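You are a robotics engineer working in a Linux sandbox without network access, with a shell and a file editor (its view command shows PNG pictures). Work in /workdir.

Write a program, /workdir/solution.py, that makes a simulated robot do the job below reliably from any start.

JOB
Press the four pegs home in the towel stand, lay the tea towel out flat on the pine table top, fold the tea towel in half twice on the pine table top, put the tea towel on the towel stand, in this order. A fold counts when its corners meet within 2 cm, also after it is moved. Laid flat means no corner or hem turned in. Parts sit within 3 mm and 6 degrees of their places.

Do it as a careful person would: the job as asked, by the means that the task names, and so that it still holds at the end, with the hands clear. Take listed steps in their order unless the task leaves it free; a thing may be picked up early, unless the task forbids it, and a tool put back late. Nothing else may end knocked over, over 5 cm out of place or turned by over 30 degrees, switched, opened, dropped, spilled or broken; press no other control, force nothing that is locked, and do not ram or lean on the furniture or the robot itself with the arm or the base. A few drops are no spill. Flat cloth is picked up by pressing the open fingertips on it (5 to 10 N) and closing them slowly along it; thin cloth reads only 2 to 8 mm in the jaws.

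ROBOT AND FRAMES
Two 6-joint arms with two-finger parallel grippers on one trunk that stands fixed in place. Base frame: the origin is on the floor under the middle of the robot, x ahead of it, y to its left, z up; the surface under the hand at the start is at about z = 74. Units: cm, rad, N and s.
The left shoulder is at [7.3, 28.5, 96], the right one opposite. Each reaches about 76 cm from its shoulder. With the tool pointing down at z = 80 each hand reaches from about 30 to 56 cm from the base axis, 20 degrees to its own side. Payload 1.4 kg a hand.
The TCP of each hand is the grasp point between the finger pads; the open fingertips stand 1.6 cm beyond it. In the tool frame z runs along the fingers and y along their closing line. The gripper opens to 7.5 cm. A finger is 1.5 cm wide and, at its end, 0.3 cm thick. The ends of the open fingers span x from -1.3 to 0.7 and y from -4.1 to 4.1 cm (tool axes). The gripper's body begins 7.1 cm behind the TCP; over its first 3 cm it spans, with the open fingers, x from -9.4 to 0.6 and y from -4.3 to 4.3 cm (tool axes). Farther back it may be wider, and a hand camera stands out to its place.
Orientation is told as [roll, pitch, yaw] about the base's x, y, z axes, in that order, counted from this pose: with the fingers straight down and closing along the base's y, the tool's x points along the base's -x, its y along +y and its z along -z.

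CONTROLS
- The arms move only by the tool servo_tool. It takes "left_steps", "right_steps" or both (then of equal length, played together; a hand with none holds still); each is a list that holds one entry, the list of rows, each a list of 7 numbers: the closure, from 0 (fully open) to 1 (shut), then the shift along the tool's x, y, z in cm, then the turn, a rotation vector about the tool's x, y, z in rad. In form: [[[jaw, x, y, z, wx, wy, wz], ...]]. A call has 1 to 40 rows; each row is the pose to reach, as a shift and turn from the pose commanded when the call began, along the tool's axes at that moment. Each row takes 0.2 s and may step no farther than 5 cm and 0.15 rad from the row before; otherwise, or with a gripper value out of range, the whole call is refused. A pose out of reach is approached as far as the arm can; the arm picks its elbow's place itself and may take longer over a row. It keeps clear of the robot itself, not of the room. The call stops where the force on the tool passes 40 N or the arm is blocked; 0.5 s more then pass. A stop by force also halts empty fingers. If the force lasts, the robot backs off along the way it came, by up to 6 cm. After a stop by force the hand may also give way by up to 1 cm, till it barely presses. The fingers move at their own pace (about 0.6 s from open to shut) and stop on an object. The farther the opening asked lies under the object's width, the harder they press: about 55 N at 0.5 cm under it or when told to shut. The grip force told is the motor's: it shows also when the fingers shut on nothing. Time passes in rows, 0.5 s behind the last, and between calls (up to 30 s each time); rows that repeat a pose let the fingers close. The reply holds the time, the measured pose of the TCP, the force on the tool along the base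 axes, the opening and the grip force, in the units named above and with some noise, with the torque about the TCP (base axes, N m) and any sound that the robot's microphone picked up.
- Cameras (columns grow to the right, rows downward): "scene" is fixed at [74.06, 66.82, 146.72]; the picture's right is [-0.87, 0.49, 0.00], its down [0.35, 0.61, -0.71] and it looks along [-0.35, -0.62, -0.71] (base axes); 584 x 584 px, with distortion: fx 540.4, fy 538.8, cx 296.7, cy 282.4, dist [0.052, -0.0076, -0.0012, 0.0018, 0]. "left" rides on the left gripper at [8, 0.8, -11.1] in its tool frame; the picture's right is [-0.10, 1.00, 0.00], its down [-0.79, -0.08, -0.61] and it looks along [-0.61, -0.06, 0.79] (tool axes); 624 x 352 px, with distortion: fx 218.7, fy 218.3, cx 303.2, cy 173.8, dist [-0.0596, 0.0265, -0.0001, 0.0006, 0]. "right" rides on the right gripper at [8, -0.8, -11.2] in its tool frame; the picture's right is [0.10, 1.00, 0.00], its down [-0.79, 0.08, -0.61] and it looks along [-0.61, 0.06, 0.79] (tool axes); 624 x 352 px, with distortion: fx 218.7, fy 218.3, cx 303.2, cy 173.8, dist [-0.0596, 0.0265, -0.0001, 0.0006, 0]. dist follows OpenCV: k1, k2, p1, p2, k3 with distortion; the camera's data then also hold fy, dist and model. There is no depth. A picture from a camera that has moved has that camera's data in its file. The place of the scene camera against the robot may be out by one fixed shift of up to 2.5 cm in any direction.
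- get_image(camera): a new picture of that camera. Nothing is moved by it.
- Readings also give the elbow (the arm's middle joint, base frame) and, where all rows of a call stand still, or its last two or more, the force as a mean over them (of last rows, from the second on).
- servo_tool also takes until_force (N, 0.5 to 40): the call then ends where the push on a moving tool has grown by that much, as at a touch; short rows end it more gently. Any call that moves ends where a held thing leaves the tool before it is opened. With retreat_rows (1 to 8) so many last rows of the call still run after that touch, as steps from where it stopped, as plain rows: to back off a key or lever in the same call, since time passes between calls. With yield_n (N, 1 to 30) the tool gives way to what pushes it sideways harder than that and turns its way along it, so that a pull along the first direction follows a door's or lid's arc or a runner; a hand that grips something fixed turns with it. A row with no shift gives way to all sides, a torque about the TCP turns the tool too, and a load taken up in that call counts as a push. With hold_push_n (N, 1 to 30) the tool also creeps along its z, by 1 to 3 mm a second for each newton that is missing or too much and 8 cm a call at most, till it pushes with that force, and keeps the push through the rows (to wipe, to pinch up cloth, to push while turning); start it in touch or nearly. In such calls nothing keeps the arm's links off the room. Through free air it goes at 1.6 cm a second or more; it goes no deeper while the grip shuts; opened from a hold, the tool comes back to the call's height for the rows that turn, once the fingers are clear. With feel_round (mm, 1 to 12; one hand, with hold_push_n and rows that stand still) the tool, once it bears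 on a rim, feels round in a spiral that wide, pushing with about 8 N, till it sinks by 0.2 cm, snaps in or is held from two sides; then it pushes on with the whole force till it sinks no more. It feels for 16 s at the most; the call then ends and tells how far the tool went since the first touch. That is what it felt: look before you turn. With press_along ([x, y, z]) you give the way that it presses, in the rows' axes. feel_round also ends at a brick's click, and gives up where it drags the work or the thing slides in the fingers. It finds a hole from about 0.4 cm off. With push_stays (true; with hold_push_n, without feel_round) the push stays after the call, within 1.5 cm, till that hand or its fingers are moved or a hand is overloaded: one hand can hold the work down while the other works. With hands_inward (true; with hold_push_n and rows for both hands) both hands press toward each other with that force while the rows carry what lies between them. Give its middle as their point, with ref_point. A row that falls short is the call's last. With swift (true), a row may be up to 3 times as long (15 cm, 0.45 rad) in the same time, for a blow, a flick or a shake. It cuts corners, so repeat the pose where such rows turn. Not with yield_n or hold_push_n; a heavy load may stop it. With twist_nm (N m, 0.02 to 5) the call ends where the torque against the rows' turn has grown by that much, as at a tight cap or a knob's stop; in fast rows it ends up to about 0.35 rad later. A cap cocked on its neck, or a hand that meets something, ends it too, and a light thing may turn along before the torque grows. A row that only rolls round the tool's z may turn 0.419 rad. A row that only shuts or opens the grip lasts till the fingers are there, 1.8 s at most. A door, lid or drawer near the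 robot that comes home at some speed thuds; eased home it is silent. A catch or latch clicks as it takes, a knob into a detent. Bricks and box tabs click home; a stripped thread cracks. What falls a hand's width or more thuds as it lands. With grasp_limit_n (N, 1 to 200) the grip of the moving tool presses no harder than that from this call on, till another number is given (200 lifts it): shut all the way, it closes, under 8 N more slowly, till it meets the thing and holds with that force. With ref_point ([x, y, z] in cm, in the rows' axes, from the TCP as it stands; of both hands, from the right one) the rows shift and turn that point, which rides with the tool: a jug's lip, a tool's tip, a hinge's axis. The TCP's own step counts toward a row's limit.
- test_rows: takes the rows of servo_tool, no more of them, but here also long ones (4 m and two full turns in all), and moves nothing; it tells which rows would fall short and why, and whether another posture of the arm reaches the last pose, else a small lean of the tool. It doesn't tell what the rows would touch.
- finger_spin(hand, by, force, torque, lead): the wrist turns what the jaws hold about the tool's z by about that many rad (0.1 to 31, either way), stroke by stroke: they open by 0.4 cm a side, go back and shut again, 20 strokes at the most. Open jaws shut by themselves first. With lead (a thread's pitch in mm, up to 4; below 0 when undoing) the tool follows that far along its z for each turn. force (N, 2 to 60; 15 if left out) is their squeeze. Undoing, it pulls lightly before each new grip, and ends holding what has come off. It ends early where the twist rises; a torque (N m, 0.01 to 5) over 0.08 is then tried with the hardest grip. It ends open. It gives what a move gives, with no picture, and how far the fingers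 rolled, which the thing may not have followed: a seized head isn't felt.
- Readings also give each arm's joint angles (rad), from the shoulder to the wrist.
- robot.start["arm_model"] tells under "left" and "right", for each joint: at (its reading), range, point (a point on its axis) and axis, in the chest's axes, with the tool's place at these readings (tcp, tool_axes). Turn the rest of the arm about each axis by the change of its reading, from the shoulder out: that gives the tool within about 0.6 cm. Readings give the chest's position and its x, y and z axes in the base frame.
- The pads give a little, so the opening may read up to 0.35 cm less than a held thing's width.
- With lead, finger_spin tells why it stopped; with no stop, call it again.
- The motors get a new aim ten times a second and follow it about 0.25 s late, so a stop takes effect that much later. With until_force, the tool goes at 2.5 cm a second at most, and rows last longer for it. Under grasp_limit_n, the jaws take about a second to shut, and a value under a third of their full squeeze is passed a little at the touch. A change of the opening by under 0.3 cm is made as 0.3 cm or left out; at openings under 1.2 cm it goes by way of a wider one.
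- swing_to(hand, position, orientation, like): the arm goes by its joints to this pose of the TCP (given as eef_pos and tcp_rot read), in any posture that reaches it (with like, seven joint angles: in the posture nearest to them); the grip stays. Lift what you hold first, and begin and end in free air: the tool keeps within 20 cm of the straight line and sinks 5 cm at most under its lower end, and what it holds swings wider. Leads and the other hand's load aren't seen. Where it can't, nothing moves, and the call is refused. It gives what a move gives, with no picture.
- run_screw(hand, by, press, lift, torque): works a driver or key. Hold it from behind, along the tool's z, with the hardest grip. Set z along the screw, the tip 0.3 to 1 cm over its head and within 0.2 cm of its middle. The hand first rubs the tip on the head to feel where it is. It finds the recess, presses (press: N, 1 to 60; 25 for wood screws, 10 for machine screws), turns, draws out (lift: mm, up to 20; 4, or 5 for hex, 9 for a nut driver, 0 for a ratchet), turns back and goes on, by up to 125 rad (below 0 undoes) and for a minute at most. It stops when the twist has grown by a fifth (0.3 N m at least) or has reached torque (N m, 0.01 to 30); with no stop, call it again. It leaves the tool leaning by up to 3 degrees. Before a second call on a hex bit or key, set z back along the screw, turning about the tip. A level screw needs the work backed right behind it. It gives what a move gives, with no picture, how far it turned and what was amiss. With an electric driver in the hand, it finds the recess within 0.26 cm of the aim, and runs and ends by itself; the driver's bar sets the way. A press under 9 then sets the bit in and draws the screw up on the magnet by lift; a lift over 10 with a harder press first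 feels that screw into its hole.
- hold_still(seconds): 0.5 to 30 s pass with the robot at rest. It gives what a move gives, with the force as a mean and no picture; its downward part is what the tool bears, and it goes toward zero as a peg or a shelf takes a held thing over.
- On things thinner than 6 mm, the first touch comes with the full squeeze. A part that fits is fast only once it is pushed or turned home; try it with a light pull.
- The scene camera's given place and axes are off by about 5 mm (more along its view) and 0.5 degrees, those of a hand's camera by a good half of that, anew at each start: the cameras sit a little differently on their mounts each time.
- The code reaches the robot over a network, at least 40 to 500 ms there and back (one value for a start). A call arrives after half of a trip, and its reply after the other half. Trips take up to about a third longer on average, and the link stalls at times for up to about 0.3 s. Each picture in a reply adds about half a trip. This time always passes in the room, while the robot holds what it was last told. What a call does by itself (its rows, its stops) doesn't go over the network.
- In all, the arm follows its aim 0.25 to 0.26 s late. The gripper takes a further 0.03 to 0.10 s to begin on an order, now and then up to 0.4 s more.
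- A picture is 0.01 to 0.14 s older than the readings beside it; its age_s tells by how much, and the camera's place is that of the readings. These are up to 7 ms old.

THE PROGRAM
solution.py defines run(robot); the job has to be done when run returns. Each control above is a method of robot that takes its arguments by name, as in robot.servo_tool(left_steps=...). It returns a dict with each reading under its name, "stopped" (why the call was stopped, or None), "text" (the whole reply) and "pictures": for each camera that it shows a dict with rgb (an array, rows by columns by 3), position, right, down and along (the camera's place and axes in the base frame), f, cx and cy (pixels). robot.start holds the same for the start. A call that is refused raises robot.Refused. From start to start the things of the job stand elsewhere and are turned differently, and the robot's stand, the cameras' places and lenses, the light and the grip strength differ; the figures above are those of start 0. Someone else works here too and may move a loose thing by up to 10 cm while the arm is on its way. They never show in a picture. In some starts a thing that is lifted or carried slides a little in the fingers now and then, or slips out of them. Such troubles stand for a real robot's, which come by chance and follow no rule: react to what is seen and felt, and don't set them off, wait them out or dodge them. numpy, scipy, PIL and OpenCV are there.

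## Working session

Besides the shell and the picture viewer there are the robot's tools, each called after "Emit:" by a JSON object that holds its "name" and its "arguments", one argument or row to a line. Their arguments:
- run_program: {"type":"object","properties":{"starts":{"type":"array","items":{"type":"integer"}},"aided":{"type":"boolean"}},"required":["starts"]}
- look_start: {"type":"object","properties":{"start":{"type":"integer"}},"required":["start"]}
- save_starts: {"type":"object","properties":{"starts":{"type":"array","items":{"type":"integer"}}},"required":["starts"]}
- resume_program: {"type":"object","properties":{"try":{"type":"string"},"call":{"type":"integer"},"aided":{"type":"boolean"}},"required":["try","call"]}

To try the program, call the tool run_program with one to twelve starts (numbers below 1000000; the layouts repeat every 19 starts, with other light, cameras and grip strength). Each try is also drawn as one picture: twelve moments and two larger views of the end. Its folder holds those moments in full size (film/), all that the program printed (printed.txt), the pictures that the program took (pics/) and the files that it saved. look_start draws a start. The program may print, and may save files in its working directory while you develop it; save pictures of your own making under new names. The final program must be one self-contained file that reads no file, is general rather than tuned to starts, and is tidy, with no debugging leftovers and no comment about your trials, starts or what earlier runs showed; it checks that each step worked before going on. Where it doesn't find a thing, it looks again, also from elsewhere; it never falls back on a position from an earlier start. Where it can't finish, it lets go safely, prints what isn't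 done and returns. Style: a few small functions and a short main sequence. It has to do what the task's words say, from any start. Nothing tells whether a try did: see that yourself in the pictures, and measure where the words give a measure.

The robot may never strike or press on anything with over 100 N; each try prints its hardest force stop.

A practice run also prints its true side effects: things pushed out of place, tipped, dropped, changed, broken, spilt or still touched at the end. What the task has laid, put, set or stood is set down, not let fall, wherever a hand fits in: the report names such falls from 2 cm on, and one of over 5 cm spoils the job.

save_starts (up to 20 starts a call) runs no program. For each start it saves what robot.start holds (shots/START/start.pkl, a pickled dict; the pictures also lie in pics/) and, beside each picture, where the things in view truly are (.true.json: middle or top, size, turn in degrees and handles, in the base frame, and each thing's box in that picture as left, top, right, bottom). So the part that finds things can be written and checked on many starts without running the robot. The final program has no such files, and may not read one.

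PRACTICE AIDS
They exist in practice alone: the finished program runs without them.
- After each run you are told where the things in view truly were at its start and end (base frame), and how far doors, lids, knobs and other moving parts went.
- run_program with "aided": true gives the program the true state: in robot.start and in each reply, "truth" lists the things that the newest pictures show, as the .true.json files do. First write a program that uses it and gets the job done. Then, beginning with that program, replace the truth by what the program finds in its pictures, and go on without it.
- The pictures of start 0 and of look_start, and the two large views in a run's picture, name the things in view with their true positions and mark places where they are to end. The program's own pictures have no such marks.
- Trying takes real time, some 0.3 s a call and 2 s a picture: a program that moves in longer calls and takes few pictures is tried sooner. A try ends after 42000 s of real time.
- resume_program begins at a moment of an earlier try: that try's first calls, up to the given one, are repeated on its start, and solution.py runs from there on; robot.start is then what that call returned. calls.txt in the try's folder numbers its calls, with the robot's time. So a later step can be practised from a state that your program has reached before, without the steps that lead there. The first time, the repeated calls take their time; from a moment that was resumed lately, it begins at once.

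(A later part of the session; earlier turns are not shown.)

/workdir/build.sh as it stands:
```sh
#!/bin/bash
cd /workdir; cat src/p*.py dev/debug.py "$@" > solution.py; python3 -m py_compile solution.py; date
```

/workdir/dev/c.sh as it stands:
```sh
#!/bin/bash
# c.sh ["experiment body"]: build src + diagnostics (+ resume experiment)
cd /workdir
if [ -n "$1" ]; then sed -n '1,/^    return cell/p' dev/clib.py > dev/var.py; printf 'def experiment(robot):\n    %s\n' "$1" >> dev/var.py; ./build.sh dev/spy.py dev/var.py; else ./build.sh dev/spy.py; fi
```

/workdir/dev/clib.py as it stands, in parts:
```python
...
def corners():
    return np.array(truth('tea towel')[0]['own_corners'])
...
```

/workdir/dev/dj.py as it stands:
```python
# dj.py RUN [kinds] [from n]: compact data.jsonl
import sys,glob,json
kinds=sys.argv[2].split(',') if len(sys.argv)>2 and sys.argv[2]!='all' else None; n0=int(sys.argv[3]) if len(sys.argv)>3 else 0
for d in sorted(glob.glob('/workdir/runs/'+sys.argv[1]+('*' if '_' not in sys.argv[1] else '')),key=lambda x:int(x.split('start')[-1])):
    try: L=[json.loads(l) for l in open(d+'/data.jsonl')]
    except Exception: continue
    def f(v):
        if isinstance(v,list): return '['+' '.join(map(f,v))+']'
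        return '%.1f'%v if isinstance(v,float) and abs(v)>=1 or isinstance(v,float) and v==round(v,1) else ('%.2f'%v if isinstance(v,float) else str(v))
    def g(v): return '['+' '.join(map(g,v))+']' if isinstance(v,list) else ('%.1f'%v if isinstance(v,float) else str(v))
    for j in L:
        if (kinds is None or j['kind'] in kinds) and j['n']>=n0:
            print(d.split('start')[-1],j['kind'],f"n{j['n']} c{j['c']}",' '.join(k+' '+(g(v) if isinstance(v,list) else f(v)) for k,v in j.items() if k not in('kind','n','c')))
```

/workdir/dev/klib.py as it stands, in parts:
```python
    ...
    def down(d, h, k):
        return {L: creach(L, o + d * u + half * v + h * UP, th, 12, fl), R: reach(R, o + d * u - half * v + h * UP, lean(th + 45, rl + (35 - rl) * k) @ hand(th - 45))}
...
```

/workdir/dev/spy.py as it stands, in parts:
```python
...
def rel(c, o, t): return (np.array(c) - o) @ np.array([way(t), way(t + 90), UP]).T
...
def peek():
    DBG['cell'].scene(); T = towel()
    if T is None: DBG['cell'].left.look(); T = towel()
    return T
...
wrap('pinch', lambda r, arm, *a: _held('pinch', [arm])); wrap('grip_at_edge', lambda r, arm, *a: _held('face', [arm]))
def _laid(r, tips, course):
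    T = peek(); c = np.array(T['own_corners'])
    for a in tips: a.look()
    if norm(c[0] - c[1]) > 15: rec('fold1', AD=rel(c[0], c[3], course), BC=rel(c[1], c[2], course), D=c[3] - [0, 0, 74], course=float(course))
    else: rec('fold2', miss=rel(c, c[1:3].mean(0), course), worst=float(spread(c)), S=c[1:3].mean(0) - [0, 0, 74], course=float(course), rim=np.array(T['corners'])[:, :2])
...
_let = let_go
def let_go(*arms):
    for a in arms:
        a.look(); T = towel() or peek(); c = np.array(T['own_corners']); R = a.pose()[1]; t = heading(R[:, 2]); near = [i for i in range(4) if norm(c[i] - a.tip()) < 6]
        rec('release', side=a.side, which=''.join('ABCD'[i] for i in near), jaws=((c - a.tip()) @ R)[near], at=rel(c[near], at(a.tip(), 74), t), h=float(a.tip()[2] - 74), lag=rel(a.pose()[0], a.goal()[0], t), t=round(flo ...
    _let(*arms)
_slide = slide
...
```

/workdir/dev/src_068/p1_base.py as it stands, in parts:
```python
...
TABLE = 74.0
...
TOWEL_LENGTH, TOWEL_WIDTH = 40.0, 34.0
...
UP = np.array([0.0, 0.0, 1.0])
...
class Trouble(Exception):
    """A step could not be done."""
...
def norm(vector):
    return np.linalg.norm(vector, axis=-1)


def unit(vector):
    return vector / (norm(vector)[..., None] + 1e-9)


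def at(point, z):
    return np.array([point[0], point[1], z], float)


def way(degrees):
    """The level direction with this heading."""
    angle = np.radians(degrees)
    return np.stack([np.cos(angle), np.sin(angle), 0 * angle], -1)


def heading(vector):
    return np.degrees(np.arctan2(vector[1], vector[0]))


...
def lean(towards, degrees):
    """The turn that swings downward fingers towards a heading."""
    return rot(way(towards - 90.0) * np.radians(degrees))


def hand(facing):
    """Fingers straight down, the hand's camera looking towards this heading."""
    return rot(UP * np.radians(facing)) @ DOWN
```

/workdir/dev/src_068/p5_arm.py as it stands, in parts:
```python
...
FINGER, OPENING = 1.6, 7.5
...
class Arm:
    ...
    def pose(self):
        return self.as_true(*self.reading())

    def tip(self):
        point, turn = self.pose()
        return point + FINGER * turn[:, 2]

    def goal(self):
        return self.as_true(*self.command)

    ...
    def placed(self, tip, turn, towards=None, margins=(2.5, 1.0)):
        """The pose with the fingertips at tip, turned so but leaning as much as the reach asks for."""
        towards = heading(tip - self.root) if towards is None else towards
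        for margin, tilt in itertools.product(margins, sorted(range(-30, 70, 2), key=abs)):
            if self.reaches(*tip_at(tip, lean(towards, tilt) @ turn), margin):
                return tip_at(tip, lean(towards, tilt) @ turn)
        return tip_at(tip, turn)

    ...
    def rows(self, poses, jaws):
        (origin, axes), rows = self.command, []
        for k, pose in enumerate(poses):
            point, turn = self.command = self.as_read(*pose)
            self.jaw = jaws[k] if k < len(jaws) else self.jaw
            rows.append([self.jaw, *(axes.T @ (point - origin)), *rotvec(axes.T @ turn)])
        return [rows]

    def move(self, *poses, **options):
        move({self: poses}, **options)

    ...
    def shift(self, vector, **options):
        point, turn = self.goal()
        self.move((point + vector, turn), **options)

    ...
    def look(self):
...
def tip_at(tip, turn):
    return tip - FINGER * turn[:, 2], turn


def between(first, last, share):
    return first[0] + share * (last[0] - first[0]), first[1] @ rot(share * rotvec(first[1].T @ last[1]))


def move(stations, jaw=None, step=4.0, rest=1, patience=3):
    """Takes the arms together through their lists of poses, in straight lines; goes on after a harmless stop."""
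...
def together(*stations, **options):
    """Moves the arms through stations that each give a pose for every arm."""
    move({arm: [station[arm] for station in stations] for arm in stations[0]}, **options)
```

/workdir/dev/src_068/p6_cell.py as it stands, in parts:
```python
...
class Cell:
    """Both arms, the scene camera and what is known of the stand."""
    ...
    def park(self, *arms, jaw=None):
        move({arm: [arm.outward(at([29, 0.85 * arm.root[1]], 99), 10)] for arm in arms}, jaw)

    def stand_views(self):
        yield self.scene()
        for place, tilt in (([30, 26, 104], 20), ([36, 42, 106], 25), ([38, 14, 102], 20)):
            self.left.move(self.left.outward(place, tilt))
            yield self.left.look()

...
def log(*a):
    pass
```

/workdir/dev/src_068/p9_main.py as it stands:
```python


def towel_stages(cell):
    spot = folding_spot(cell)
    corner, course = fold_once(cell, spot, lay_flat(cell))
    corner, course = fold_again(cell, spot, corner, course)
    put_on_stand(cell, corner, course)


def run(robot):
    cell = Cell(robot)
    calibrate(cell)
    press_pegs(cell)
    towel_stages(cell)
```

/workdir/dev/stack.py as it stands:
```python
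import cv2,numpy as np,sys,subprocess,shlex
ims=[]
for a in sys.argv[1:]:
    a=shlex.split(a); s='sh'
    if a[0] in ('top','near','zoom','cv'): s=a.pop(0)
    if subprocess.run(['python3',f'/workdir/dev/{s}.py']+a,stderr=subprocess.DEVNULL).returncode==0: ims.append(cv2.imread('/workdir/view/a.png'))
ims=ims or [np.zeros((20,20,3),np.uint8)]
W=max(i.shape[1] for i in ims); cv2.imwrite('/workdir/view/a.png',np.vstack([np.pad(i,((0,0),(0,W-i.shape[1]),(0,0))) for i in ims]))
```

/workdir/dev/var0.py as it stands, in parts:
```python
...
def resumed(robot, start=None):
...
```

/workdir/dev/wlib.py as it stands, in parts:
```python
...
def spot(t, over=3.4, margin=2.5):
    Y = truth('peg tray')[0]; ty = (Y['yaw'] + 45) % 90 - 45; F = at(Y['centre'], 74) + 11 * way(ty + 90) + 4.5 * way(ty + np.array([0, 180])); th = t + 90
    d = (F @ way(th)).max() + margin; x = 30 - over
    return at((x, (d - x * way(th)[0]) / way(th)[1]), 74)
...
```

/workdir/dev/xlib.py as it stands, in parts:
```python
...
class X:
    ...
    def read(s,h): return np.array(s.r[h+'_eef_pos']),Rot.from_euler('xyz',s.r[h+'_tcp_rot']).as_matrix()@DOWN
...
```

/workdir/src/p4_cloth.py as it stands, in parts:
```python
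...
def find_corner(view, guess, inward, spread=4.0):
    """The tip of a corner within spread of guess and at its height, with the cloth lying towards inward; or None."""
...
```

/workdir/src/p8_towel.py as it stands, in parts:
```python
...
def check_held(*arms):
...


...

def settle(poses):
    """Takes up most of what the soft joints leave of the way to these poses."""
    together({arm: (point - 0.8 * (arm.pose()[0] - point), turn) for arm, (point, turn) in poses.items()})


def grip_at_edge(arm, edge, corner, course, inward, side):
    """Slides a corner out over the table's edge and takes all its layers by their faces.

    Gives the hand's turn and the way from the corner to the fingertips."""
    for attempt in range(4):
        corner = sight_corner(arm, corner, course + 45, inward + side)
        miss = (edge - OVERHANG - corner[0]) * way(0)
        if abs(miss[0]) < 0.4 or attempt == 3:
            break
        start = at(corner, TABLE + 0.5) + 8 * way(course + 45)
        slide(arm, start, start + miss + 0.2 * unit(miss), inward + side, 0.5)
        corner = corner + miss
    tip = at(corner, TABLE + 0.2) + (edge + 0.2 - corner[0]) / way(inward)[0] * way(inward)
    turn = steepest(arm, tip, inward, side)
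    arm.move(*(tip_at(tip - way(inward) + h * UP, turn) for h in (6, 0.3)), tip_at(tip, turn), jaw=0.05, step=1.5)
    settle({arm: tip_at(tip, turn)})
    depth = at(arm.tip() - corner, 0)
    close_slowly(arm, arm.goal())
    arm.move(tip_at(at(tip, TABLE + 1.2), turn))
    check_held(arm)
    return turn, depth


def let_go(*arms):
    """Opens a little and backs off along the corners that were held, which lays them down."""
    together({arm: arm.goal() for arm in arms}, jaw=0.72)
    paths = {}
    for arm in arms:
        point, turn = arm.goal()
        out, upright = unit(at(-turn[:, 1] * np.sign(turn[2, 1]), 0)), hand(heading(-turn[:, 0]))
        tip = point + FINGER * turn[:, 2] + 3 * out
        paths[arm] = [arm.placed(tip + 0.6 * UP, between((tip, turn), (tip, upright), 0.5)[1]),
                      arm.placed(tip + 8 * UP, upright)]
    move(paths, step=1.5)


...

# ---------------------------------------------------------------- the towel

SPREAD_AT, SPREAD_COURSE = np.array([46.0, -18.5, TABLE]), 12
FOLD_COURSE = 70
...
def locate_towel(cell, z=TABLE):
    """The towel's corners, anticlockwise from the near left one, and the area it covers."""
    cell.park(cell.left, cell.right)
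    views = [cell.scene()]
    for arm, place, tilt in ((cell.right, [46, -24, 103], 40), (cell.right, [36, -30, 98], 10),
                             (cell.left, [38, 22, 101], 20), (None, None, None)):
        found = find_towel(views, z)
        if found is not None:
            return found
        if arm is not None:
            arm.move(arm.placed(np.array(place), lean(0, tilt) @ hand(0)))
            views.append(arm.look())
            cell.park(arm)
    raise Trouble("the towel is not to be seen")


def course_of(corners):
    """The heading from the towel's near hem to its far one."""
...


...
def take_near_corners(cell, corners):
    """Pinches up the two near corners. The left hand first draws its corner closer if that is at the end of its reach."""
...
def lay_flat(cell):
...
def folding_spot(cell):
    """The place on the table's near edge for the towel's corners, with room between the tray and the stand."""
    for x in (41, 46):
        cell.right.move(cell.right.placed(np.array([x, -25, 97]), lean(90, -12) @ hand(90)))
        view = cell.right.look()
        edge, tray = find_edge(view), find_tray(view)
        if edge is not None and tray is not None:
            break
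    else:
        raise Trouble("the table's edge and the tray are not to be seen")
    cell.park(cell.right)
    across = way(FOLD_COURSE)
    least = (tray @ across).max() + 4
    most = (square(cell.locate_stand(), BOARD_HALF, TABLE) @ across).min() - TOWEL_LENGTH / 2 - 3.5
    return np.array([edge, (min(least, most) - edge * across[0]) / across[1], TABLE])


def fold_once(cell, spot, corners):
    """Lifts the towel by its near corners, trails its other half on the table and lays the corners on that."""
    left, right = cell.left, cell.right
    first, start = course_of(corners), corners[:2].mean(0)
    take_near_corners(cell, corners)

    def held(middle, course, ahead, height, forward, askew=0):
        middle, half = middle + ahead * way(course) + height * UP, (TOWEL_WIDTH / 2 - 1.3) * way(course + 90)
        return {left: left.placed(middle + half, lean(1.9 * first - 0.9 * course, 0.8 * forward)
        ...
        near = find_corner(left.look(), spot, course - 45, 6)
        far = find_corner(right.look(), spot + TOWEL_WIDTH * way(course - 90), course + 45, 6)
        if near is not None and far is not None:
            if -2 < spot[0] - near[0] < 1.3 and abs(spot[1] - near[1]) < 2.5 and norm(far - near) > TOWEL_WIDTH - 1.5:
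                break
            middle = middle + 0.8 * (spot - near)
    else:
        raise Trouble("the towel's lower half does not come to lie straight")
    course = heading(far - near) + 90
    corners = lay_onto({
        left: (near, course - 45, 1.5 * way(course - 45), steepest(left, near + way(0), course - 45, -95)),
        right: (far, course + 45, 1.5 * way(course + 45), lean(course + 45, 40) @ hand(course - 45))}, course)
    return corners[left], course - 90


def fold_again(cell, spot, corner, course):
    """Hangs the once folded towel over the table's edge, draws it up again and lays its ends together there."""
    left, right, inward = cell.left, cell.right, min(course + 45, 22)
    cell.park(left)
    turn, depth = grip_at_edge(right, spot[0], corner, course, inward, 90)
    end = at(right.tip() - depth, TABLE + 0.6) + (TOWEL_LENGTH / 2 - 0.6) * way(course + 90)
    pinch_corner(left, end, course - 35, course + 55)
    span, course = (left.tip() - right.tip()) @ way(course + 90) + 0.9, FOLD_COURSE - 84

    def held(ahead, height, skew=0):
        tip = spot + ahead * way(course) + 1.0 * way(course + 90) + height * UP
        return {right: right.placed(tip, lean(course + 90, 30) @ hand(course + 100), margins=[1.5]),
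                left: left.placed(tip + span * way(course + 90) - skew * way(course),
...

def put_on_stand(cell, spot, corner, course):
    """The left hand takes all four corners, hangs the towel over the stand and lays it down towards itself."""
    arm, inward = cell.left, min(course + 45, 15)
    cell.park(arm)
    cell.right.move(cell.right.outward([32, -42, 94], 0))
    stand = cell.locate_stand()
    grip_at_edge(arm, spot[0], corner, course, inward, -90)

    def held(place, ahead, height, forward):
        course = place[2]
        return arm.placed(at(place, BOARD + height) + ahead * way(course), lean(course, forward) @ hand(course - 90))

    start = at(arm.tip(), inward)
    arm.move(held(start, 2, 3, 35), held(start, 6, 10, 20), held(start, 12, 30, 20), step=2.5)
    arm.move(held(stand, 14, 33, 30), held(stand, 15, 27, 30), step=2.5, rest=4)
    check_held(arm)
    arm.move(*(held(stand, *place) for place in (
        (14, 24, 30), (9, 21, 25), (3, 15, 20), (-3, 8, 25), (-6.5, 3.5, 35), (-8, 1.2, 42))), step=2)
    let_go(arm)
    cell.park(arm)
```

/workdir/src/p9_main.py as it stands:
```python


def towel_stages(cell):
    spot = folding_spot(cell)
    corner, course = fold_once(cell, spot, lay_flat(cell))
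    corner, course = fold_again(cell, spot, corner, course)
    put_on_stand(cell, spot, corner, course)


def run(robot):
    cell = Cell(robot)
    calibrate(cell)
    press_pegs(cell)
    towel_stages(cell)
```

Emit:
{"name": "resume_program", "arguments": {
  "try": "071_start0",
  "call": 242,
  "aided": true
}}

```text
start 0: the program ran to its end; ended at 371 s after 17 calls; force stops 0; side effects: tea towel is still touched; picture: runs/072_start0/film.png
truly, at the start (base frame, cm): towel stand middle [47.8, 27.0, 74.8], turned -93.0 degrees; pine peg middle [35.9, -19.9, 77.4], turned -88.0 degrees; pine peg middle [36.2, -25.0, 77.4], turned -88.0 degrees; pine peg middle [36.4, -30.2, 77.4], turned -88.0 degrees; pine peg middle [36.6, -35.4, 77.4], turned -88.0 degrees; tea towel middle [58.4, -30.1, 75.2], its own corners [[44.1, -16.2, 74.1], [46.0, -40.5, 74.1], [71.2, -42.8, 74.1], [70.9, -19.5, 74.1]], 48% lying open; pine table top top [69.5, 40.0, 74.0], turned -90.0 degrees; towel stand top [47.8, 27.0, 75.7], turned -93.0 degrees; peg tray middle [36.3, -27.6, 74.6], turned -88.0 degrees
truly, at the end (base frame, cm): towel stand middle [47.9, 27.0, 74.8], turned -94.0 degrees; pine peg middle [59.3, 14.1, 77.5], turned -38.0 degrees; pine peg middle [34.9, 15.6, 77.5], turned -42.0 degrees; pine peg middle [60.8, 38.5, 77.5], turned 0.0 degrees; pine peg middle [36.4, 40.0, 77.5], turned 28.0 degrees; tea towel middle [45.6, -20.3, 101.3], its own corners [[28.0, -14.3, 118.9], [56.3, -25.7, 119.5], [63.0, -27.9, 84.1], [31.5, -16.1, 80.4]], 8% lying open; pine table top top [69.5, 40.0, 74.0], turned -90.0 degrees; towel stand top [47.9, 27.0, 75.7], turned -94.0 degrees
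real s 36
```

```bash
cd /workdir && d=$(ls -d runs/* | tail -1); cat $d/log.txt | cut -c1-200 | tail -22; python3 dev/stack.py "072 1,9,14 400 full"
```

```text
   0.0 c8 p7 hang A [0.58, 15.22, 41.5] B [-0.58, -15.22, 41.6] tips [0.47, 14.48, 41.95] [0.6, -15.94, 41.25]
   0.0 c8 p7    C,D [-1.6, -21.8, 6.3, -1.0, 11.9, 3.0]
   0.0 c8 p7    C,D [-1.1, -21.8, 6.2, -0.4, 11.9, 3.0]
   0.0 c8 p7    C,D [1.0, -21.8, 6.1, 0.8, 11.9, 3.0]
   0.0 c8 p7    C,D [0.5, -21.8, 6.2, 0.2, 11.9, 3.0]
   0.0 c8 p7    C,D [-0.7, -21.8, 6.2, -0.7, 11.9, 3.0]
   0.0 c8 p7    C,D [-0.6, -21.7, 6.2, -0.0, 11.9, 3.0]
   0.0 c8 p7    C,D [0.1, -21.8, 6.2, 0.6, 11.9, 3.0]
 367.9 c11 p9 later A [0.56, 15.26, 41.5] B [-0.56, -15.26, 41.7] tips [0.49, 14.43, 41.95] [0.61, -15.98, 41.25]
 367.9 c11 p9    C,D [-0.2, -21.8, 6.2, 0.1, 11.8, 3.0]
 367.9 c11 p9    C,D [-0.1, -21.9, 6.2, 0.1, 11.8, 3.0]
 369.6 c17 p14 higher A [0.52, 15.25, 44.9] B [-0.52, -15.25, 45.5] tips [0.54, 14.44, 45.32] [0.62, -15.98, 45.04]
 369.6 c17 p14    C,D [-0.2, -22.3, 10.1, 0.2, 11.3, 6.4]
 369.6 c17 p14    C,D [0.0, -22.3, 10.1, 0.2, 11.3, 6.4]
 369.6 c17 p14    C,D [0.0, -22.3, 10.1, 0.0, 11.3, 6.4]
 369.6 c17 p14    C,D [-0.2, -22.4, 10.1, 0.1, 11.2, 6.4]
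 369.6 c17 p14    C,D [-0.3, -22.3, 10.1, -0.1, 11.3, 6.4]
```

View /workdir/view/a.png

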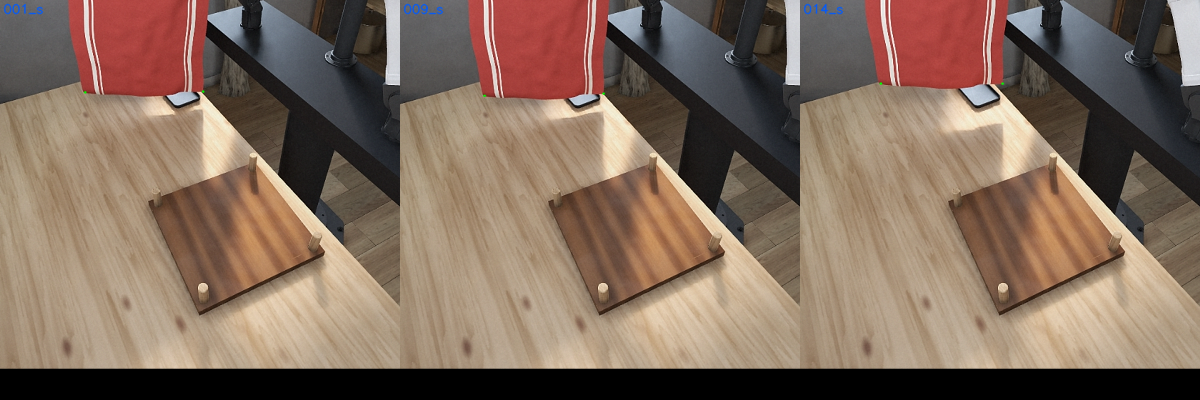

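```bash
cd /workdir && cat > dev/e1.py <<'E'
def watch(cell, tag):
    cell.robot.hold_still(seconds=1); c = np.array(peek()['own_corners']); o = at(c[:2].mean(0), 74); q = rel(c, o, 70)
    log(tag, q.round(1), 'tips', rel(cell.left.tip(), o, 70).round(1), rel(cell.right.tip(), o, 70).round(1), [round(float(np.degrees(np.arccos(-a.pose()[1][2, 2])))) for a in (cell.left, cell.right)])
def experiment(robot):
    cell = resumed(robot, 0); L, R = cell.left, cell.right; L.look(); R.look(); mid = np.array([43.5, -20.0, 116.5])
    def go(half, tl, tr, tag):
        together({L: L.placed(mid + half * way(160), tl), R: R.placed(mid - half * way(160), tr)}, step=1.5); watch(cell, tag)
    tl, tr = lean(-40, 32) @ hand(-20), lean(70, 40) @ hand(-20)
    for half in (15.7, 16.3, 16.9): go(half, tl, tr, half)
    L.look(); R.look()
    go(16.3, tl, lean(70, 10) @ hand(-20), 'R upright')
    go(16.3, tl, lean(160, 25) @ hand(-20), 'R inward')
    go(16.3, tl, lean(70, 10) @ hand(0), 'R turned')
    go(15.7, tl, lean(70, 10) @ hand(0), 'R turned slack'); R.look()
E
./build.sh dev/spy.py dev/var0.py dev/e1.py
```

```text
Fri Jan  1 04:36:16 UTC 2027
```

Emit:
{"name": "resume_program", "arguments": {
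  "try": "071_start0",
  "call": 242,
  "aided": true
}}

```text
start 0: the program ran to its end; ended at 381 s after 21 calls; force stops 0; side effects: tea towel is still touched; picture: runs/073_start0/film.png
truly, at the start (base frame, cm): towel stand middle [47.8, 27.0, 74.8], turned -93.0 degrees; pine peg middle [35.9, -19.9, 77.4], turned -88.0 degrees; pine peg middle [36.2, -25.0, 77.4], turned -88.0 degrees; pine peg middle [36.4, -30.2, 77.4], turned -88.0 degrees; pine peg middle [36.6, -35.4, 77.4], turned -88.0 degrees; tea towel middle [58.4, -30.1, 75.2], its own corners [[44.1, -16.2, 74.1], [46.0, -40.5, 74.1], [71.2, -42.8, 74.1], [70.9, -19.5, 74.1]], 48% lying open; pine table top top [69.5, 40.0, 74.0], turned -90.0 degrees; towel stand top [47.8, 27.0, 75.7], turned -93.0 degrees; peg tray middle [36.3, -27.6, 74.6], turned -88.0 degrees
truly, at the end (base frame, cm): towel stand middle [47.9, 27.0, 74.8], turned -94.0 degrees; pine peg middle [59.3, 14.1, 77.5], turned -38.0 degrees; pine peg middle [34.9, 15.6, 77.5], turned -42.0 degrees; pine peg middle [60.8, 38.5, 77.5], turned 0.0 degrees; pine peg middle [36.4, 40.0, 77.5], turned 28.0 degrees; tea towel middle [45.7, -19.5, 98.6], its own corners [[27.9, -14.1, 116.1], [56.3, -25.2, 117.0], [60.0, -28.5, 81.0], [31.8, -15.7, 77.7]], 9% lying open; pine table top top [69.5, 40.0, 74.0], turned -90.0 degrees; towel stand top [47.9, 27.0, 75.7], turned -94.0 degrees
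<run_path>.Trouble: right hand out of reach, approached as far as the arm can: row 1 (row 1: the arm can't take that pose from this posture; short by 
real s 56
```

```bash
cd /workdir && d=$(ls -d runs/* | tail -1); cat $d/log.txt | cut -c1-220 | tail -22; python3 dev/stack.py "073 1,2,6,7,12 230 table"
```

```text
  File "solution.py", line 1290, in experiment
    go(16.3, tl, lean(160, 25) @ hand(-20), 'R inward')
    ~~^^^^^^^^^^^^^^^^^^^^^^^^^^^^^^^^^^^^^^^^^^^^^^^^^
  File "solution.py", line 1285, in go
    together({L: L.placed(mid + half * way(160), tl), R: R.placed(mid - half * way(160), tr)}, step=1.5); watch(cell, tag)
    ~~~~~~~~^^^^^^^^^^^^^^^^^^^^^^^^^^^^^^^^^^^^^^^^^^^^^^^^^^^^^^^^^^^^^^^^^^^^^^^^^^^^^^^^^^^^^^^^^^^^
  File "solution.py", line 537, in together
    move({arm: [station[arm] for station in stations] for arm in stations[0]}, **options)
    ~~~~^^^^^^^^^^^^^^^^^^^^^^^^^^^^^^^^^^^^^^^^^^^^^^^^^^^^^^^^^^^^^^^^^^^^^^^^^^^^^^^^^
  File "solution.py", line 532, in move
    move({arm: path[-max(left - rest, 1):] for arm, path in paths.items()}, None, step + 0.1, rest, patience)
    ~~~~^^^^^^^^^^^^^^^^^^^^^^^^^^^^^^^^^^^^^^^^^^^^^^^^^^^^^^^^^^^^^^^^^^^^^^^^^^^^^^^^^^^^^^^^^^^^^^^^^^^^^
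  File "solution.py", line 532, in move
    move({arm: path[-max(left - rest, 1):] for arm, path in paths.items()}, None, step + 0.1, rest, patience)
    ~~~~^^^^^^^^^^^^^^^^^^^^^^^^^^^^^^^^^^^^^^^^^^^^^^^^^^^^^^^^^^^^^^^^^^^^^^^^^^^^^^^^^^^^^^^^^^^^^^^^^^^^^
  File "solution.py", line 532, in move
    move({arm: path[-max(left - rest, 1):] for arm, path in paths.items()}, None, step + 0.1, rest, patience)
    ~~~~^^^^^^^^^^^^^^^^^^^^^^^^^^^^^^^^^^^^^^^^^^^^^^^^^^^^^^^^^^^^^^^^^^^^^^^^^^^^^^^^^^^^^^^^^^^^^^^^^^^^^
  File "solution.py", line 531, in move
    raise Trouble(why)
<run_path>.Trouble: right hand out of reach, approached as far as the arm can: row 1 (row 1: the arm can't take that pose from this posture; short by 0.8 cm and 0.105 rad)
```

View /workdir/view/a.png

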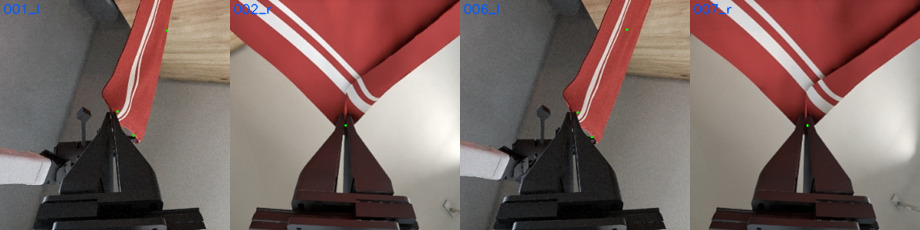

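```bash
cd /workdir && head -12 runs/073_start0/log.txt | cut -c1-220; python3 dev/stack.py "073 2,7 500 full"
```

```text
 365.4 c6 p3 15.7 [[0.5, 15.3, 41.9], [-0.5, -15.3, 43.6], [0.1, -23.4, 8.5], [0.5, 10.0, 3.6]] tips [0.4, 14.5, 42.4] [0.7, -16.1, 43.2] [55, 71]
 368.6 c9 p4 16.3 [[0.6, 15.4, 42.7], [-0.6, -15.4, 43.3], [-0.7, -22.0, 8.0], [0.4, 11.2, 4.3]] tips [0.5, 14.7, 43.1] [0.6, -16.2, 42.9] [55, 72]
 371.8 c12 p5 16.9 [[0.6, 15.5, 42.4], [-0.6, -15.5, 43.5], [-1.9, -21.6, 8.2], [0.6, 10.5, 4.1]] tips [0.5, 14.8, 42.9] [0.5, -16.3, 43.1] [55, 72]
 376.2 c17 p8 R upright [[0.4, 15.1, 42.8], [-0.4, -15.1, 42.5], [-1.7, -21.3, 6.9], [0.2, 12.3, 4.2]] tips [0.3, 14.5, 43.1] [0.2, -16.3, 42.1] [55, 59]
 377.9 c18 p8   !! right hand out of reach, approached as far as the arm can row 2 (row 2: the arm can't take that pose from this posture; short by 0.2 cm and 0.105 rad)
 378.8 c19 p8   !! right hand out of reach, approached as far as the arm can row 1 (row 1: the arm can't take that pose from this posture; short by 0.7 cm and 0.105 rad)
 379.9 c20 p8   !! right hand out of reach, approached as far as the arm can row 1 (row 1: the arm can't take that pose from this posture; short by 0.8 cm and 0.105 rad)
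 380.8 c21 p8   !! right hand out of reach, approached as far as the arm can row 1 (row 1: the arm can't take that pose from this posture; short by 0.8 cm and 0.105 rad)
 380.8 c21 p8 Traceback (most recent call last):
  File "solution.py", line 1182, in run
    (experiment if 'experiment' in globals() else _run)(Spy(robot))
    ~~~~~~~~~~~~~~~~~~~~~~~~~~~~~~~~~~~~~~~~~~~~~~~~~~~^^^^^^^^^^^^
```

View /workdir/view/a.png

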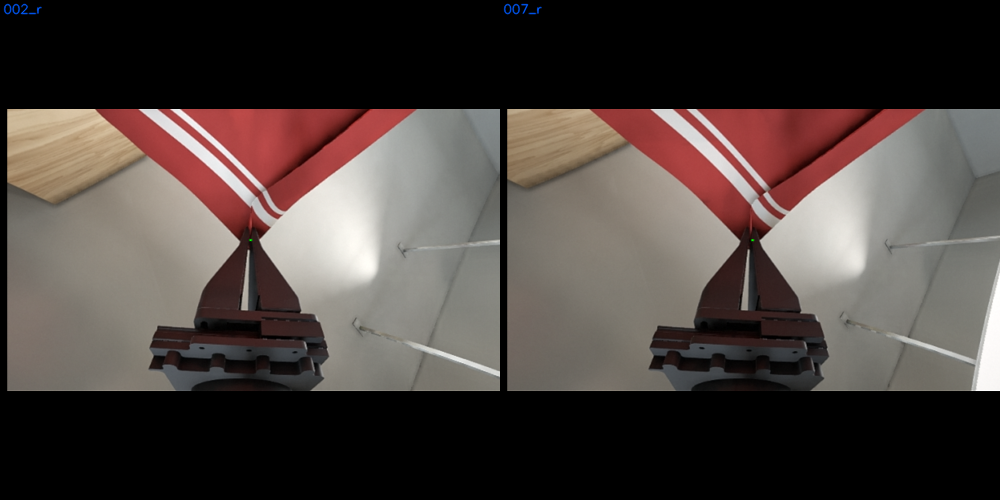

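```bash
cd /workdir && python3 - <<'E'
def cut(s,a,b,new):
    i=s.index(a); j=s.index(b,i) if b else len(s); return s[:i]+new+s[j:]
s=open('src/p8_towel.py').read()
s=cut(s,"def fold_once(","    course = heading(far - near) + 90",'''def hem_held(cell, middle, course, ahead, height, forward, askew=0):
    """The poses in which the hands hold the near hem across course, so far ahead of middle and so high."""
    middle, half = middle + ahead * way(course) + height * UP, (TOWEL_WIDTH / 2 - 1.4) * way(course + 90)
    outward = np.interp(course, [SPREAD_COURSE, FOLD_COURSE], [SPREAD_COURSE, -40])
    return {cell.left: cell.left.placed(middle + half, lean(outward, 0.8 * forward) @ hand(course - 90 - askew)),
            cell.right: cell.right.placed(middle - half, lean(course, forward) @ hand(course - 90))}


def lift_towel(cell, corners):
    take_near_corners(cell, corners)
    together(hem_held(cell, corners[:2].mean(0), course_of(corners), 4, 20, 20),
             hem_held(cell, SPREAD_AT, FOLD_COURSE - 30, -2, 42, 45), step=2.5)


def fold_once(cell, spot):
    """Trails the hanging towel's lower half on the table from spot on and lays the held corners on its corners."""
    left, right, course = cell.left, cell.right, FOLD_COURSE
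    middle = spot + (TOWEL_WIDTH / 2 - 2.3) * way(course - 90)
    for _ in range(5):
        held = partial(hem_held, cell, middle, course)
        together(held(3, 36, 40), held(-5, 41.5, 40), step=2.5, rest=3)
        together(held(-5, 39.8, 40), held(5, 36.5, 40), held(12.5, 30.5, 40), held(19, 24, 40), held(23.5, 18, 35),
                 held(13, 13, 5, 14), step=2)
        check_held(left, right)
        near = find_corner(left.look(), spot + way(0), course - 45, 7)
        if near is not None:
            far = find_corner(right.look(), near + TOWEL_WIDTH * way(course - 86), course + 45, 6)
            straight = far is not None and norm(far - near) > TOWEL_WIDTH - 1.5
            if straight and abs(near[0] - spot[0]) < 1.8 and abs(near[1] - spot[1]) < 2.5:
                break
            middle = middle + 0.8 * (spot - near)
    else:
        raise Trouble("the towel's lower half does not come to lie straight")
''')
open('src/p8_towel.py','w').write(s)
s=open('src/p9_main.py').read().replace("    corner, course = fold_once(cell, spot, lay_flat(cell))","    lift_towel(cell, lay_flat(cell))\n    corner, course = fold_once(cell, spot)"); open('src/p9_main.py','w').write(s)
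E
dev/c.sh "cell = resumed(robot, 0); spot = np.array([29.45, -9.5, 74]); put_on_stand(cell, spot, *fold_again(cell, spot, *fold_once(cell, spot)))"
```

```text
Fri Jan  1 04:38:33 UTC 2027
```

Emit:
{"name": "resume_program", "arguments": {
  "try": "071_start0",
  "call": 242,
  "aided": true
}}

```text
start 0: the program ran to its end; ended at 398 s after 29 calls; force stops 0; side effects: none; picture: runs/074_start0/film.png
truly, at the start (base frame, cm): towel stand middle [47.8, 27.0, 74.8], turned -93.0 degrees; pine peg middle [35.9, -19.9, 77.4], turned -88.0 degrees; pine peg middle [36.2, -25.0, 77.4], turned -88.0 degrees; pine peg middle [36.4, -30.2, 77.4], turned -88.0 degrees; pine peg middle [36.6, -35.4, 77.4], turned -88.0 degrees; tea towel middle [58.4, -30.1, 75.2], its own corners [[44.1, -16.2, 74.1], [46.0, -40.5, 74.1], [71.2, -42.8, 74.1], [70.9, -19.5, 74.1]], 48% lying open; pine table top top [69.5, 40.0, 74.0], turned -90.0 degrees; towel stand top [47.8, 27.0, 75.7], turned -93.0 degrees; peg tray middle [36.3, -27.6, 74.6], turned -88.0 degrees
truly, at the end (base frame, cm): towel stand middle [47.9, 27.0, 74.8], turned -94.0 degrees; pine peg middle [59.3, 14.1, 77.5], turned -38.0 degrees; pine peg middle [34.9, 15.6, 77.5], turned -42.0 degrees; pine peg middle [60.8, 38.5, 77.5], turned 0.0 degrees; pine peg middle [36.4, 40.0, 77.5], turned 28.0 degrees; tea towel middle [47.9, -4.4, 74.3], its own corners [[29.9, -11.3, 75.6], [61.7, -17.0, 75.6], [62.3, -16.6, 74.3], [29.4, -9.5, 74.1]], 52% lying open; pine table top top [69.5, 40.0, 74.0], turned -90.0 degrees; towel stand top [47.9, 27.0, 75.7], turned -94.0 degrees; peg tray middle [36.3, -27.7, 74.6], turned -88.0 degrees
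<run_path>.Trouble: stopped in row 2 (left hand): the arm was blocked (arm near the other arm); the commanded pose is now the measured one
real s 198
```

```bash
cd /workdir && d=$(ls -d runs/* | tail -1); python3 dev/dj.py 074 all 0; cat $d/log.txt | cut -c1-200 | grep -v '^    ' | tail -12
```

```text
0 corner n1 c4 which D inward 25 found [32.9 -11.1] true [[0.3 0.5 0.1]]
0 corner n2 c5 which C inward 115 found [67.2 -15.9] true [[0.3 0.5 0.3]]
0 corner n3 c8 which D inward 25 found [29.1 -10.0] true [[0.3 0.6 0.1]]
0 corner n4 c9 which C inward 115 found [63.1 -16.4] true [[0.3 0.5 0.4]]
0 corner n5 c21 which D inward 34 found [29.0 -10.2] true [[0.6 0.6 0.1]]
0 corner n6 c22 which C inward 124 found None true [[0.4 0.4 0.4]]
0 release n7 c25 side left which AD jaws [[0.4 0.4 0.2] [0.9 -1.2 1.3]] at [[0.4 0.5 1.6] [-1.0 0.7 0.1]] h 1.7 lag [0.3 -1.3 0.8] t 19 lean 14
0 release n8 c26 side right which BC jaws [[0.3 0.0 -1.2] [1.4 -1.3 0.0]] at [[-1.1 0.2 2.1] [-1.2 -0.6 0.1]] h 1.4 lag [-0.4 0.2 0.1] t 74 lean 46
 398.1 c29 p8 Traceback (most recent call last):
  File "solution.py", line 1188, in run
  File "solution.py", line 1286, in experiment
  File "solution.py", line 1072, in fold_once
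  File "solution.py", line 1217, in g
  File "solution.py", line 932, in lay_onto
  File "solution.py", line 1259, in let_go
  File "solution.py", line 913, in let_go
  File "solution.py", line 532, in move
  File "solution.py", line 531, in move
<run_path>.Trouble: stopped in row 2 (left hand): the arm was blocked (arm near the other arm); the commanded pose is now the measured one
```

```bash
cd /workdir && cat > dev/e1.py <<'E'
def experiment(robot):
    cell = Cell(robot); L, R = cell.left, cell.right; cell.park(L, R)
    for course, yd in ((79, -10), (74, -10), (70, -10), (74, -7)):
        D = np.array([29.5, yd, 79.4]); C = D + 34 * way(course - 90)
        cell.park(L)
        R.move(R.placed(C + 1.5 * way(course + 45), lean(course + 45, 40) @ hand(course - 45), margins=[1.0]))
        row = []
        for tilt in (15, 25, 32, 40):
            turn = lean(course - 45, tilt) @ hand(course - 140); ok = None
            for dy in (3, 2, 1, 0, -1, -2, -3, -4, -5):
                pose = L.placed(D + 1.5 * way(course - 45) + [0, dy, 0], turn, margins=[1.0])
                t = robot.test_rows(left_steps=copy.copy(L).rows([(pose[0] + [0, 12, 3], pose[1]), pose], []))['text']
                if 'would fall short' in t: ok = (dy, 'other' if 'other arm' in t else 'body' if 'body' in t else t[:90]); break
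            row.append((tilt, ok))
        log(course, yd, row)
E
./build.sh dev/spy.py dev/e1.py
```

```text
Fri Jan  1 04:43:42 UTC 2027
```

Emit:
{"name": "run_program", "arguments": {
  "starts": [0],
  "aided": true
}}

```text
start 0: the program ran to its end; ended at 39 s after 133 calls; force stops 0; side effects: none; picture: runs/075_start0/film.png
truly, at the start (base frame, cm): towel stand middle [47.8, 27.0, 74.8], turned -93.0 degrees; pine peg middle [35.9, -19.9, 77.4], turned -88.0 degrees; pine peg middle [36.2, -25.0, 77.4], turned -88.0 degrees; pine peg middle [36.4, -30.2, 77.4], turned -88.0 degrees; pine peg middle [36.6, -35.4, 77.4], turned -88.0 degrees; tea towel middle [58.4, -30.1, 75.2], its own corners [[44.1, -16.2, 74.1], [46.0, -40.5, 74.1], [71.2, -42.8, 74.1], [70.9, -19.5, 74.1]], 48% lying open; pine table top top [69.5, 40.0, 74.0], turned -90.0 degrees; towel stand top [47.8, 27.0, 75.7], turned -93.0 degrees; peg tray middle [36.3, -27.6, 74.6], turned -88.0 degrees
truly, at the end (base frame, cm): towel stand middle [47.8, 27.0, 74.8], turned -93.0 degrees; pine peg middle [35.9, -19.9, 77.4], turned -88.0 degrees; pine peg middle [36.2, -25.0, 77.4], turned -88.0 degrees; pine peg middle [36.4, -30.2, 77.4], turned -88.0 degrees; pine peg middle [36.6, -35.4, 77.4], turned -88.0 degrees; tea towel middle [58.4, -30.1, 75.2], its own corners [[44.1, -16.2, 74.1], [46.0, -40.5, 74.1], [71.2, -42.8, 74.1], [70.9, -19.5, 74.1]], 48% lying open; pine table top top [69.5, 40.0, 74.0], turned -90.0 degrees; towel stand top [47.8, 27.0, 75.7], turned -93.0 degrees; peg tray middle [36.3, -27.6, 74.6], turned -88.0 degrees
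real s 41
```

```bash
cd /workdir && d=$(ls -d runs/* | tail -1); cat $d/log.txt | cut -c1-300 | tail -12
```

```text
   6.3 c29 p0 79 -10 [(15, (-2, 'other')), (25, (-2, 'other')), (32, (-3, 'other')), (40, (-3, 'other'))]
  13.9 c61 p0 74 -10 [(15, (-4, 'other')), (25, (-3, 'other')), (32, (-3, 'other')), (40, (-4, 'other'))]
  22.5 c96 p0 70 -10 [(15, (-4, 'other')), (25, (-5, 'other')), (32, (-4, 'other')), (40, (-4, 'other'))]
  31.8 c133 p0 74 -7 [(15, (-5, 'other')), (25, (-4, 'other')), (32, (-5, 'other')), (40, None)]
```

```bash
cd /workdir && python3 dev/stack.py "074 5,6,7,8 300 full" && python3 -c "
import cv2; im=cv2.imread('/workdir/view/a.png'); cv2.imwrite('/workdir/view/a.png',im[60:240])"
```

```text
(no output)
```

View /workdir/view/a.png

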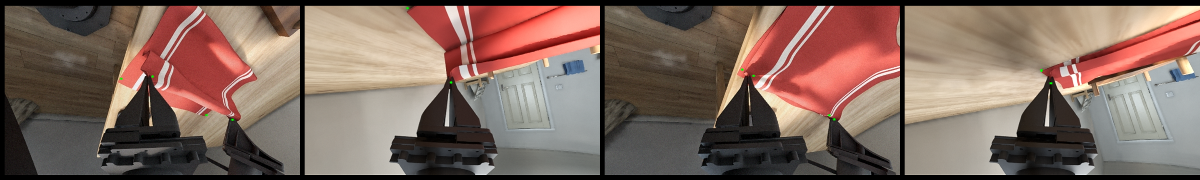

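```bash
cd /workdir && python3 - <<'E'
def cut(s,a,b,new):
    i=s.index(a); j=s.index(b,i) if b else len(s); return s[:i]+new+s[j:]
s=open('src/p8_towel.py').read()
s=cut(s,"def let_go(","# ---------------------------------------------------------------- the towel",'''def let_go(cell, *arms):
    """Opens a little, and each hand in turn backs off along the corner it held, which lays that down."""
    together({arm: arm.goal() for arm in arms}, jaw=0.72)
    for arm in arms:
        point, turn = arm.goal()
        out, upright = unit(at(-turn[:, 1] * np.sign(turn[2, 1]), 0)), hand(heading(-turn[:, 0]))
        tip = point + FINGER * turn[:, 2] + 3 * out
        arm.move(arm.placed(tip + 0.6 * UP, between((tip, turn), (tip, upright), 0.5)[1]),
                 arm.placed(tip + 8 * UP, upright), step=1.5)
        cell.make_way(arm)


def lay_onto(cell, tips, course):
    """Brings the held corners back against course and down, with the fingertips to their places, and lets go."""
    def poses(ahead, height):
        return {arm: arm.placed(at(tip, TABLE + height) + ahead * way(course), turn, margins=[1.0])
                for arm, (tip, turn) in tips.items()}

    together(poses(6, 6.5), poses(2.5, 3.2), step=1.5)
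    together({arm: (point - 0.8 * (arm.pose()[0] - arm.goal()[0]), turn) for arm, (point, turn) in poses(0, 1.4).items()},
             step=1.5)
    check_held(*tips)
    let_go(cell, *tips)


''')
s=cut(s,"def settle(","def grip_at_edge(","")
s=s.replace("    settle({arm: tip_at(tip, turn)})\n","    arm.shift(0.8 * (tip - arm.tip()))\n")
s=s.replace("""    middle = spot + (TOWEL_WIDTH / 2 - 2.3) * way(course - 90)
    for _ in range(5):
        held = partial(hem_held, cell, middle, course)
""","""    aim = spot - 1.5 * way(course - 90)
    for _ in range(6):
        held = partial(hem_held, cell, aim + TOWEL_WIDTH / 2 * way(course - 90), course)
""")
s=cut(s,"        near = find_corner(left.look(), spot + way(0)","def fold_again(",'''        near = find_corner(left.look(), spot + way(0), FOLD_COURSE - 45, 7)
        far = None if near is None else find_corner(right.look(), near + TOWEL_WIDTH * way(FOLD_COURSE - 90), 115, 7)
        if far is not None:
            miss, veer = spot - near, FOLD_COURSE - 90 - heading(far - near)
            if abs(miss[0]) < 1.8 and abs(miss[1]) < 1.8 and abs(veer) < 4 and norm(far - near) > TOWEL_WIDTH - 1.5:
                break
            course += 0.7 * veer
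        if near is not None:
            aim = aim + 0.8 * (spot - near)
    else:
        raise Trouble("the towel's lower half does not come to lie straight")
    course = FOLD_COURSE - veer
    lay_onto(cell, {right: (far + 1.5 * way(course + 45), lean(course + 45, 32) @ hand(course - 45)),
                    left: (near + 1.5 * way(course - 45), lean(course - 45, 30) @ hand(course - 140))}, course)
    return near, course - 90


''')
s=s.replace("cell.right.placed(middle - half, lean(course, forward) @ hand(course - 90))}","cell.right.placed(middle - half - np.interp(height, [15, 36], [0, 1.5]) * UP,\n                                          lean(course, forward) @ hand(course - 90))}")
s=s.replace("held(-5, 41.5, 40), step=2.5, rest=3)","held(-5, 42, 40), step=2.5, rest=3)").replace("held(-5, 39.8, 40), held(5, 36.5","held(-5, 40.2, 40), held(5, 36.5")
s=cut(s,"    corners = lay_onto({\n        right: (corner, course + 45, depth","def put_on_stand(",'''    lay_onto(cell, {right: (corner + depth + 0.3 * way(inward), turn),
                    left: (end + 2.0 * way(course - 35), lean(course - 35, 25) @ hand(course + 55))}, course)
    return corner, course


''')
s=s.replace("    cell.park(left)\n    turn, depth","    turn, depth").replace("""    cell.park(arm)
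    cell.right.move(cell.right.outward([32, -42, 94], 0))
""","").replace("""    let_go(arm)
    cell.park(arm)
""","    let_go(cell, arm)\n")
s=s.replace("return np.array([edge, (min(least, most) - edge * across[0]) / across[1], TABLE])","return np.array([edge, (min(max(least, np.array([edge, -7.5, 0]) @ across), most) - edge * across[0]) / across[1], TABLE])")
open('src/p8_towel.py','w').write(s)
s=open('src/p6_cell.py').read()
s=s.replace("    def stand_views(self):",'''    def make_way(self, arm):
        """Takes an arm out to its side, so that the other one can work in the middle."""
        arm.move(arm.outward(at([32, 1.3 * arm.root[1]], 96), 5))

    def stand_views(self):''')
open('src/p6_cell.py','w').write(s)
s=open('dev/spy.py').read()
s=s.replace("def let_go(*arms):","def let_go(cell, *arms):").replace("    _let(*arms)","    _let(cell, *arms)").replace("def _laid(r, tips, course):\n    T = peek(); c = np.array(T['own_corners'])\n    for a in tips: a.look()\n","def _laid(r, cell, tips, course):\n    T = peek(); c = np.array(T['own_corners'])\n")
open('dev/spy.py','w').write(s)
E
dev/c.sh "cell = resumed(robot, 0); spot = np.array([29.45, -9.5, 74]); put_on_stand(cell, spot, *fold_again(cell, spot, *fold_once(cell, spot)))"
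```

```text
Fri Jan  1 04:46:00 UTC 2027
```

Emit:
{"name": "resume_program", "arguments": {
  "try": "071_start0",
  "call": 242,
  "aided": true
}}

```text
start 0: the program ran to its end; ended at 544 s after 99 calls; force stops 0; side effects: none; picture: runs/076_start0/film.png
truly, at the start (base frame, cm): towel stand middle [47.8, 27.0, 74.8], turned -93.0 degrees; pine peg middle [35.9, -19.9, 77.4], turned -88.0 degrees; pine peg middle [36.2, -25.0, 77.4], turned -88.0 degrees; pine peg middle [36.4, -30.2, 77.4], turned -88.0 degrees; pine peg middle [36.6, -35.4, 77.4], turned -88.0 degrees; tea towel middle [58.4, -30.1, 75.2], its own corners [[44.1, -16.2, 74.1], [46.0, -40.5, 74.1], [71.2, -42.8, 74.1], [70.9, -19.5, 74.1]], 48% lying open; pine table top top [69.5, 40.0, 74.0], turned -90.0 degrees; towel stand top [47.8, 27.0, 75.7], turned -93.0 degrees; peg tray middle [36.3, -27.6, 74.6], turned -88.0 degrees
truly, at the end (base frame, cm): towel stand middle [47.9, 27.0, 74.8], turned -94.0 degrees; pine peg middle [59.3, 14.1, 77.5], turned -38.0 degrees; pine peg middle [34.9, 15.6, 77.5], turned -42.0 degrees; pine peg middle [60.8, 38.5, 77.5], turned 0.0 degrees; pine peg middle [36.4, 40.0, 77.5], turned 28.0 degrees; tea towel middle [47.6, 27.8, 76.6], its own corners [[36.6, 29.1, 77.1], [38.0, 28.2, 75.8], [36.1, 28.5, 75.8], [37.4, 30.2, 76.4]], 24% lying open; pine table top top [69.5, 40.0, 74.0], turned -90.0 degrees; towel stand top [47.9, 27.0, 75.7], turned -94.0 degrees; peg tray middle [36.3, -27.7, 74.6], turned -88.0 degrees
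real s 590
```

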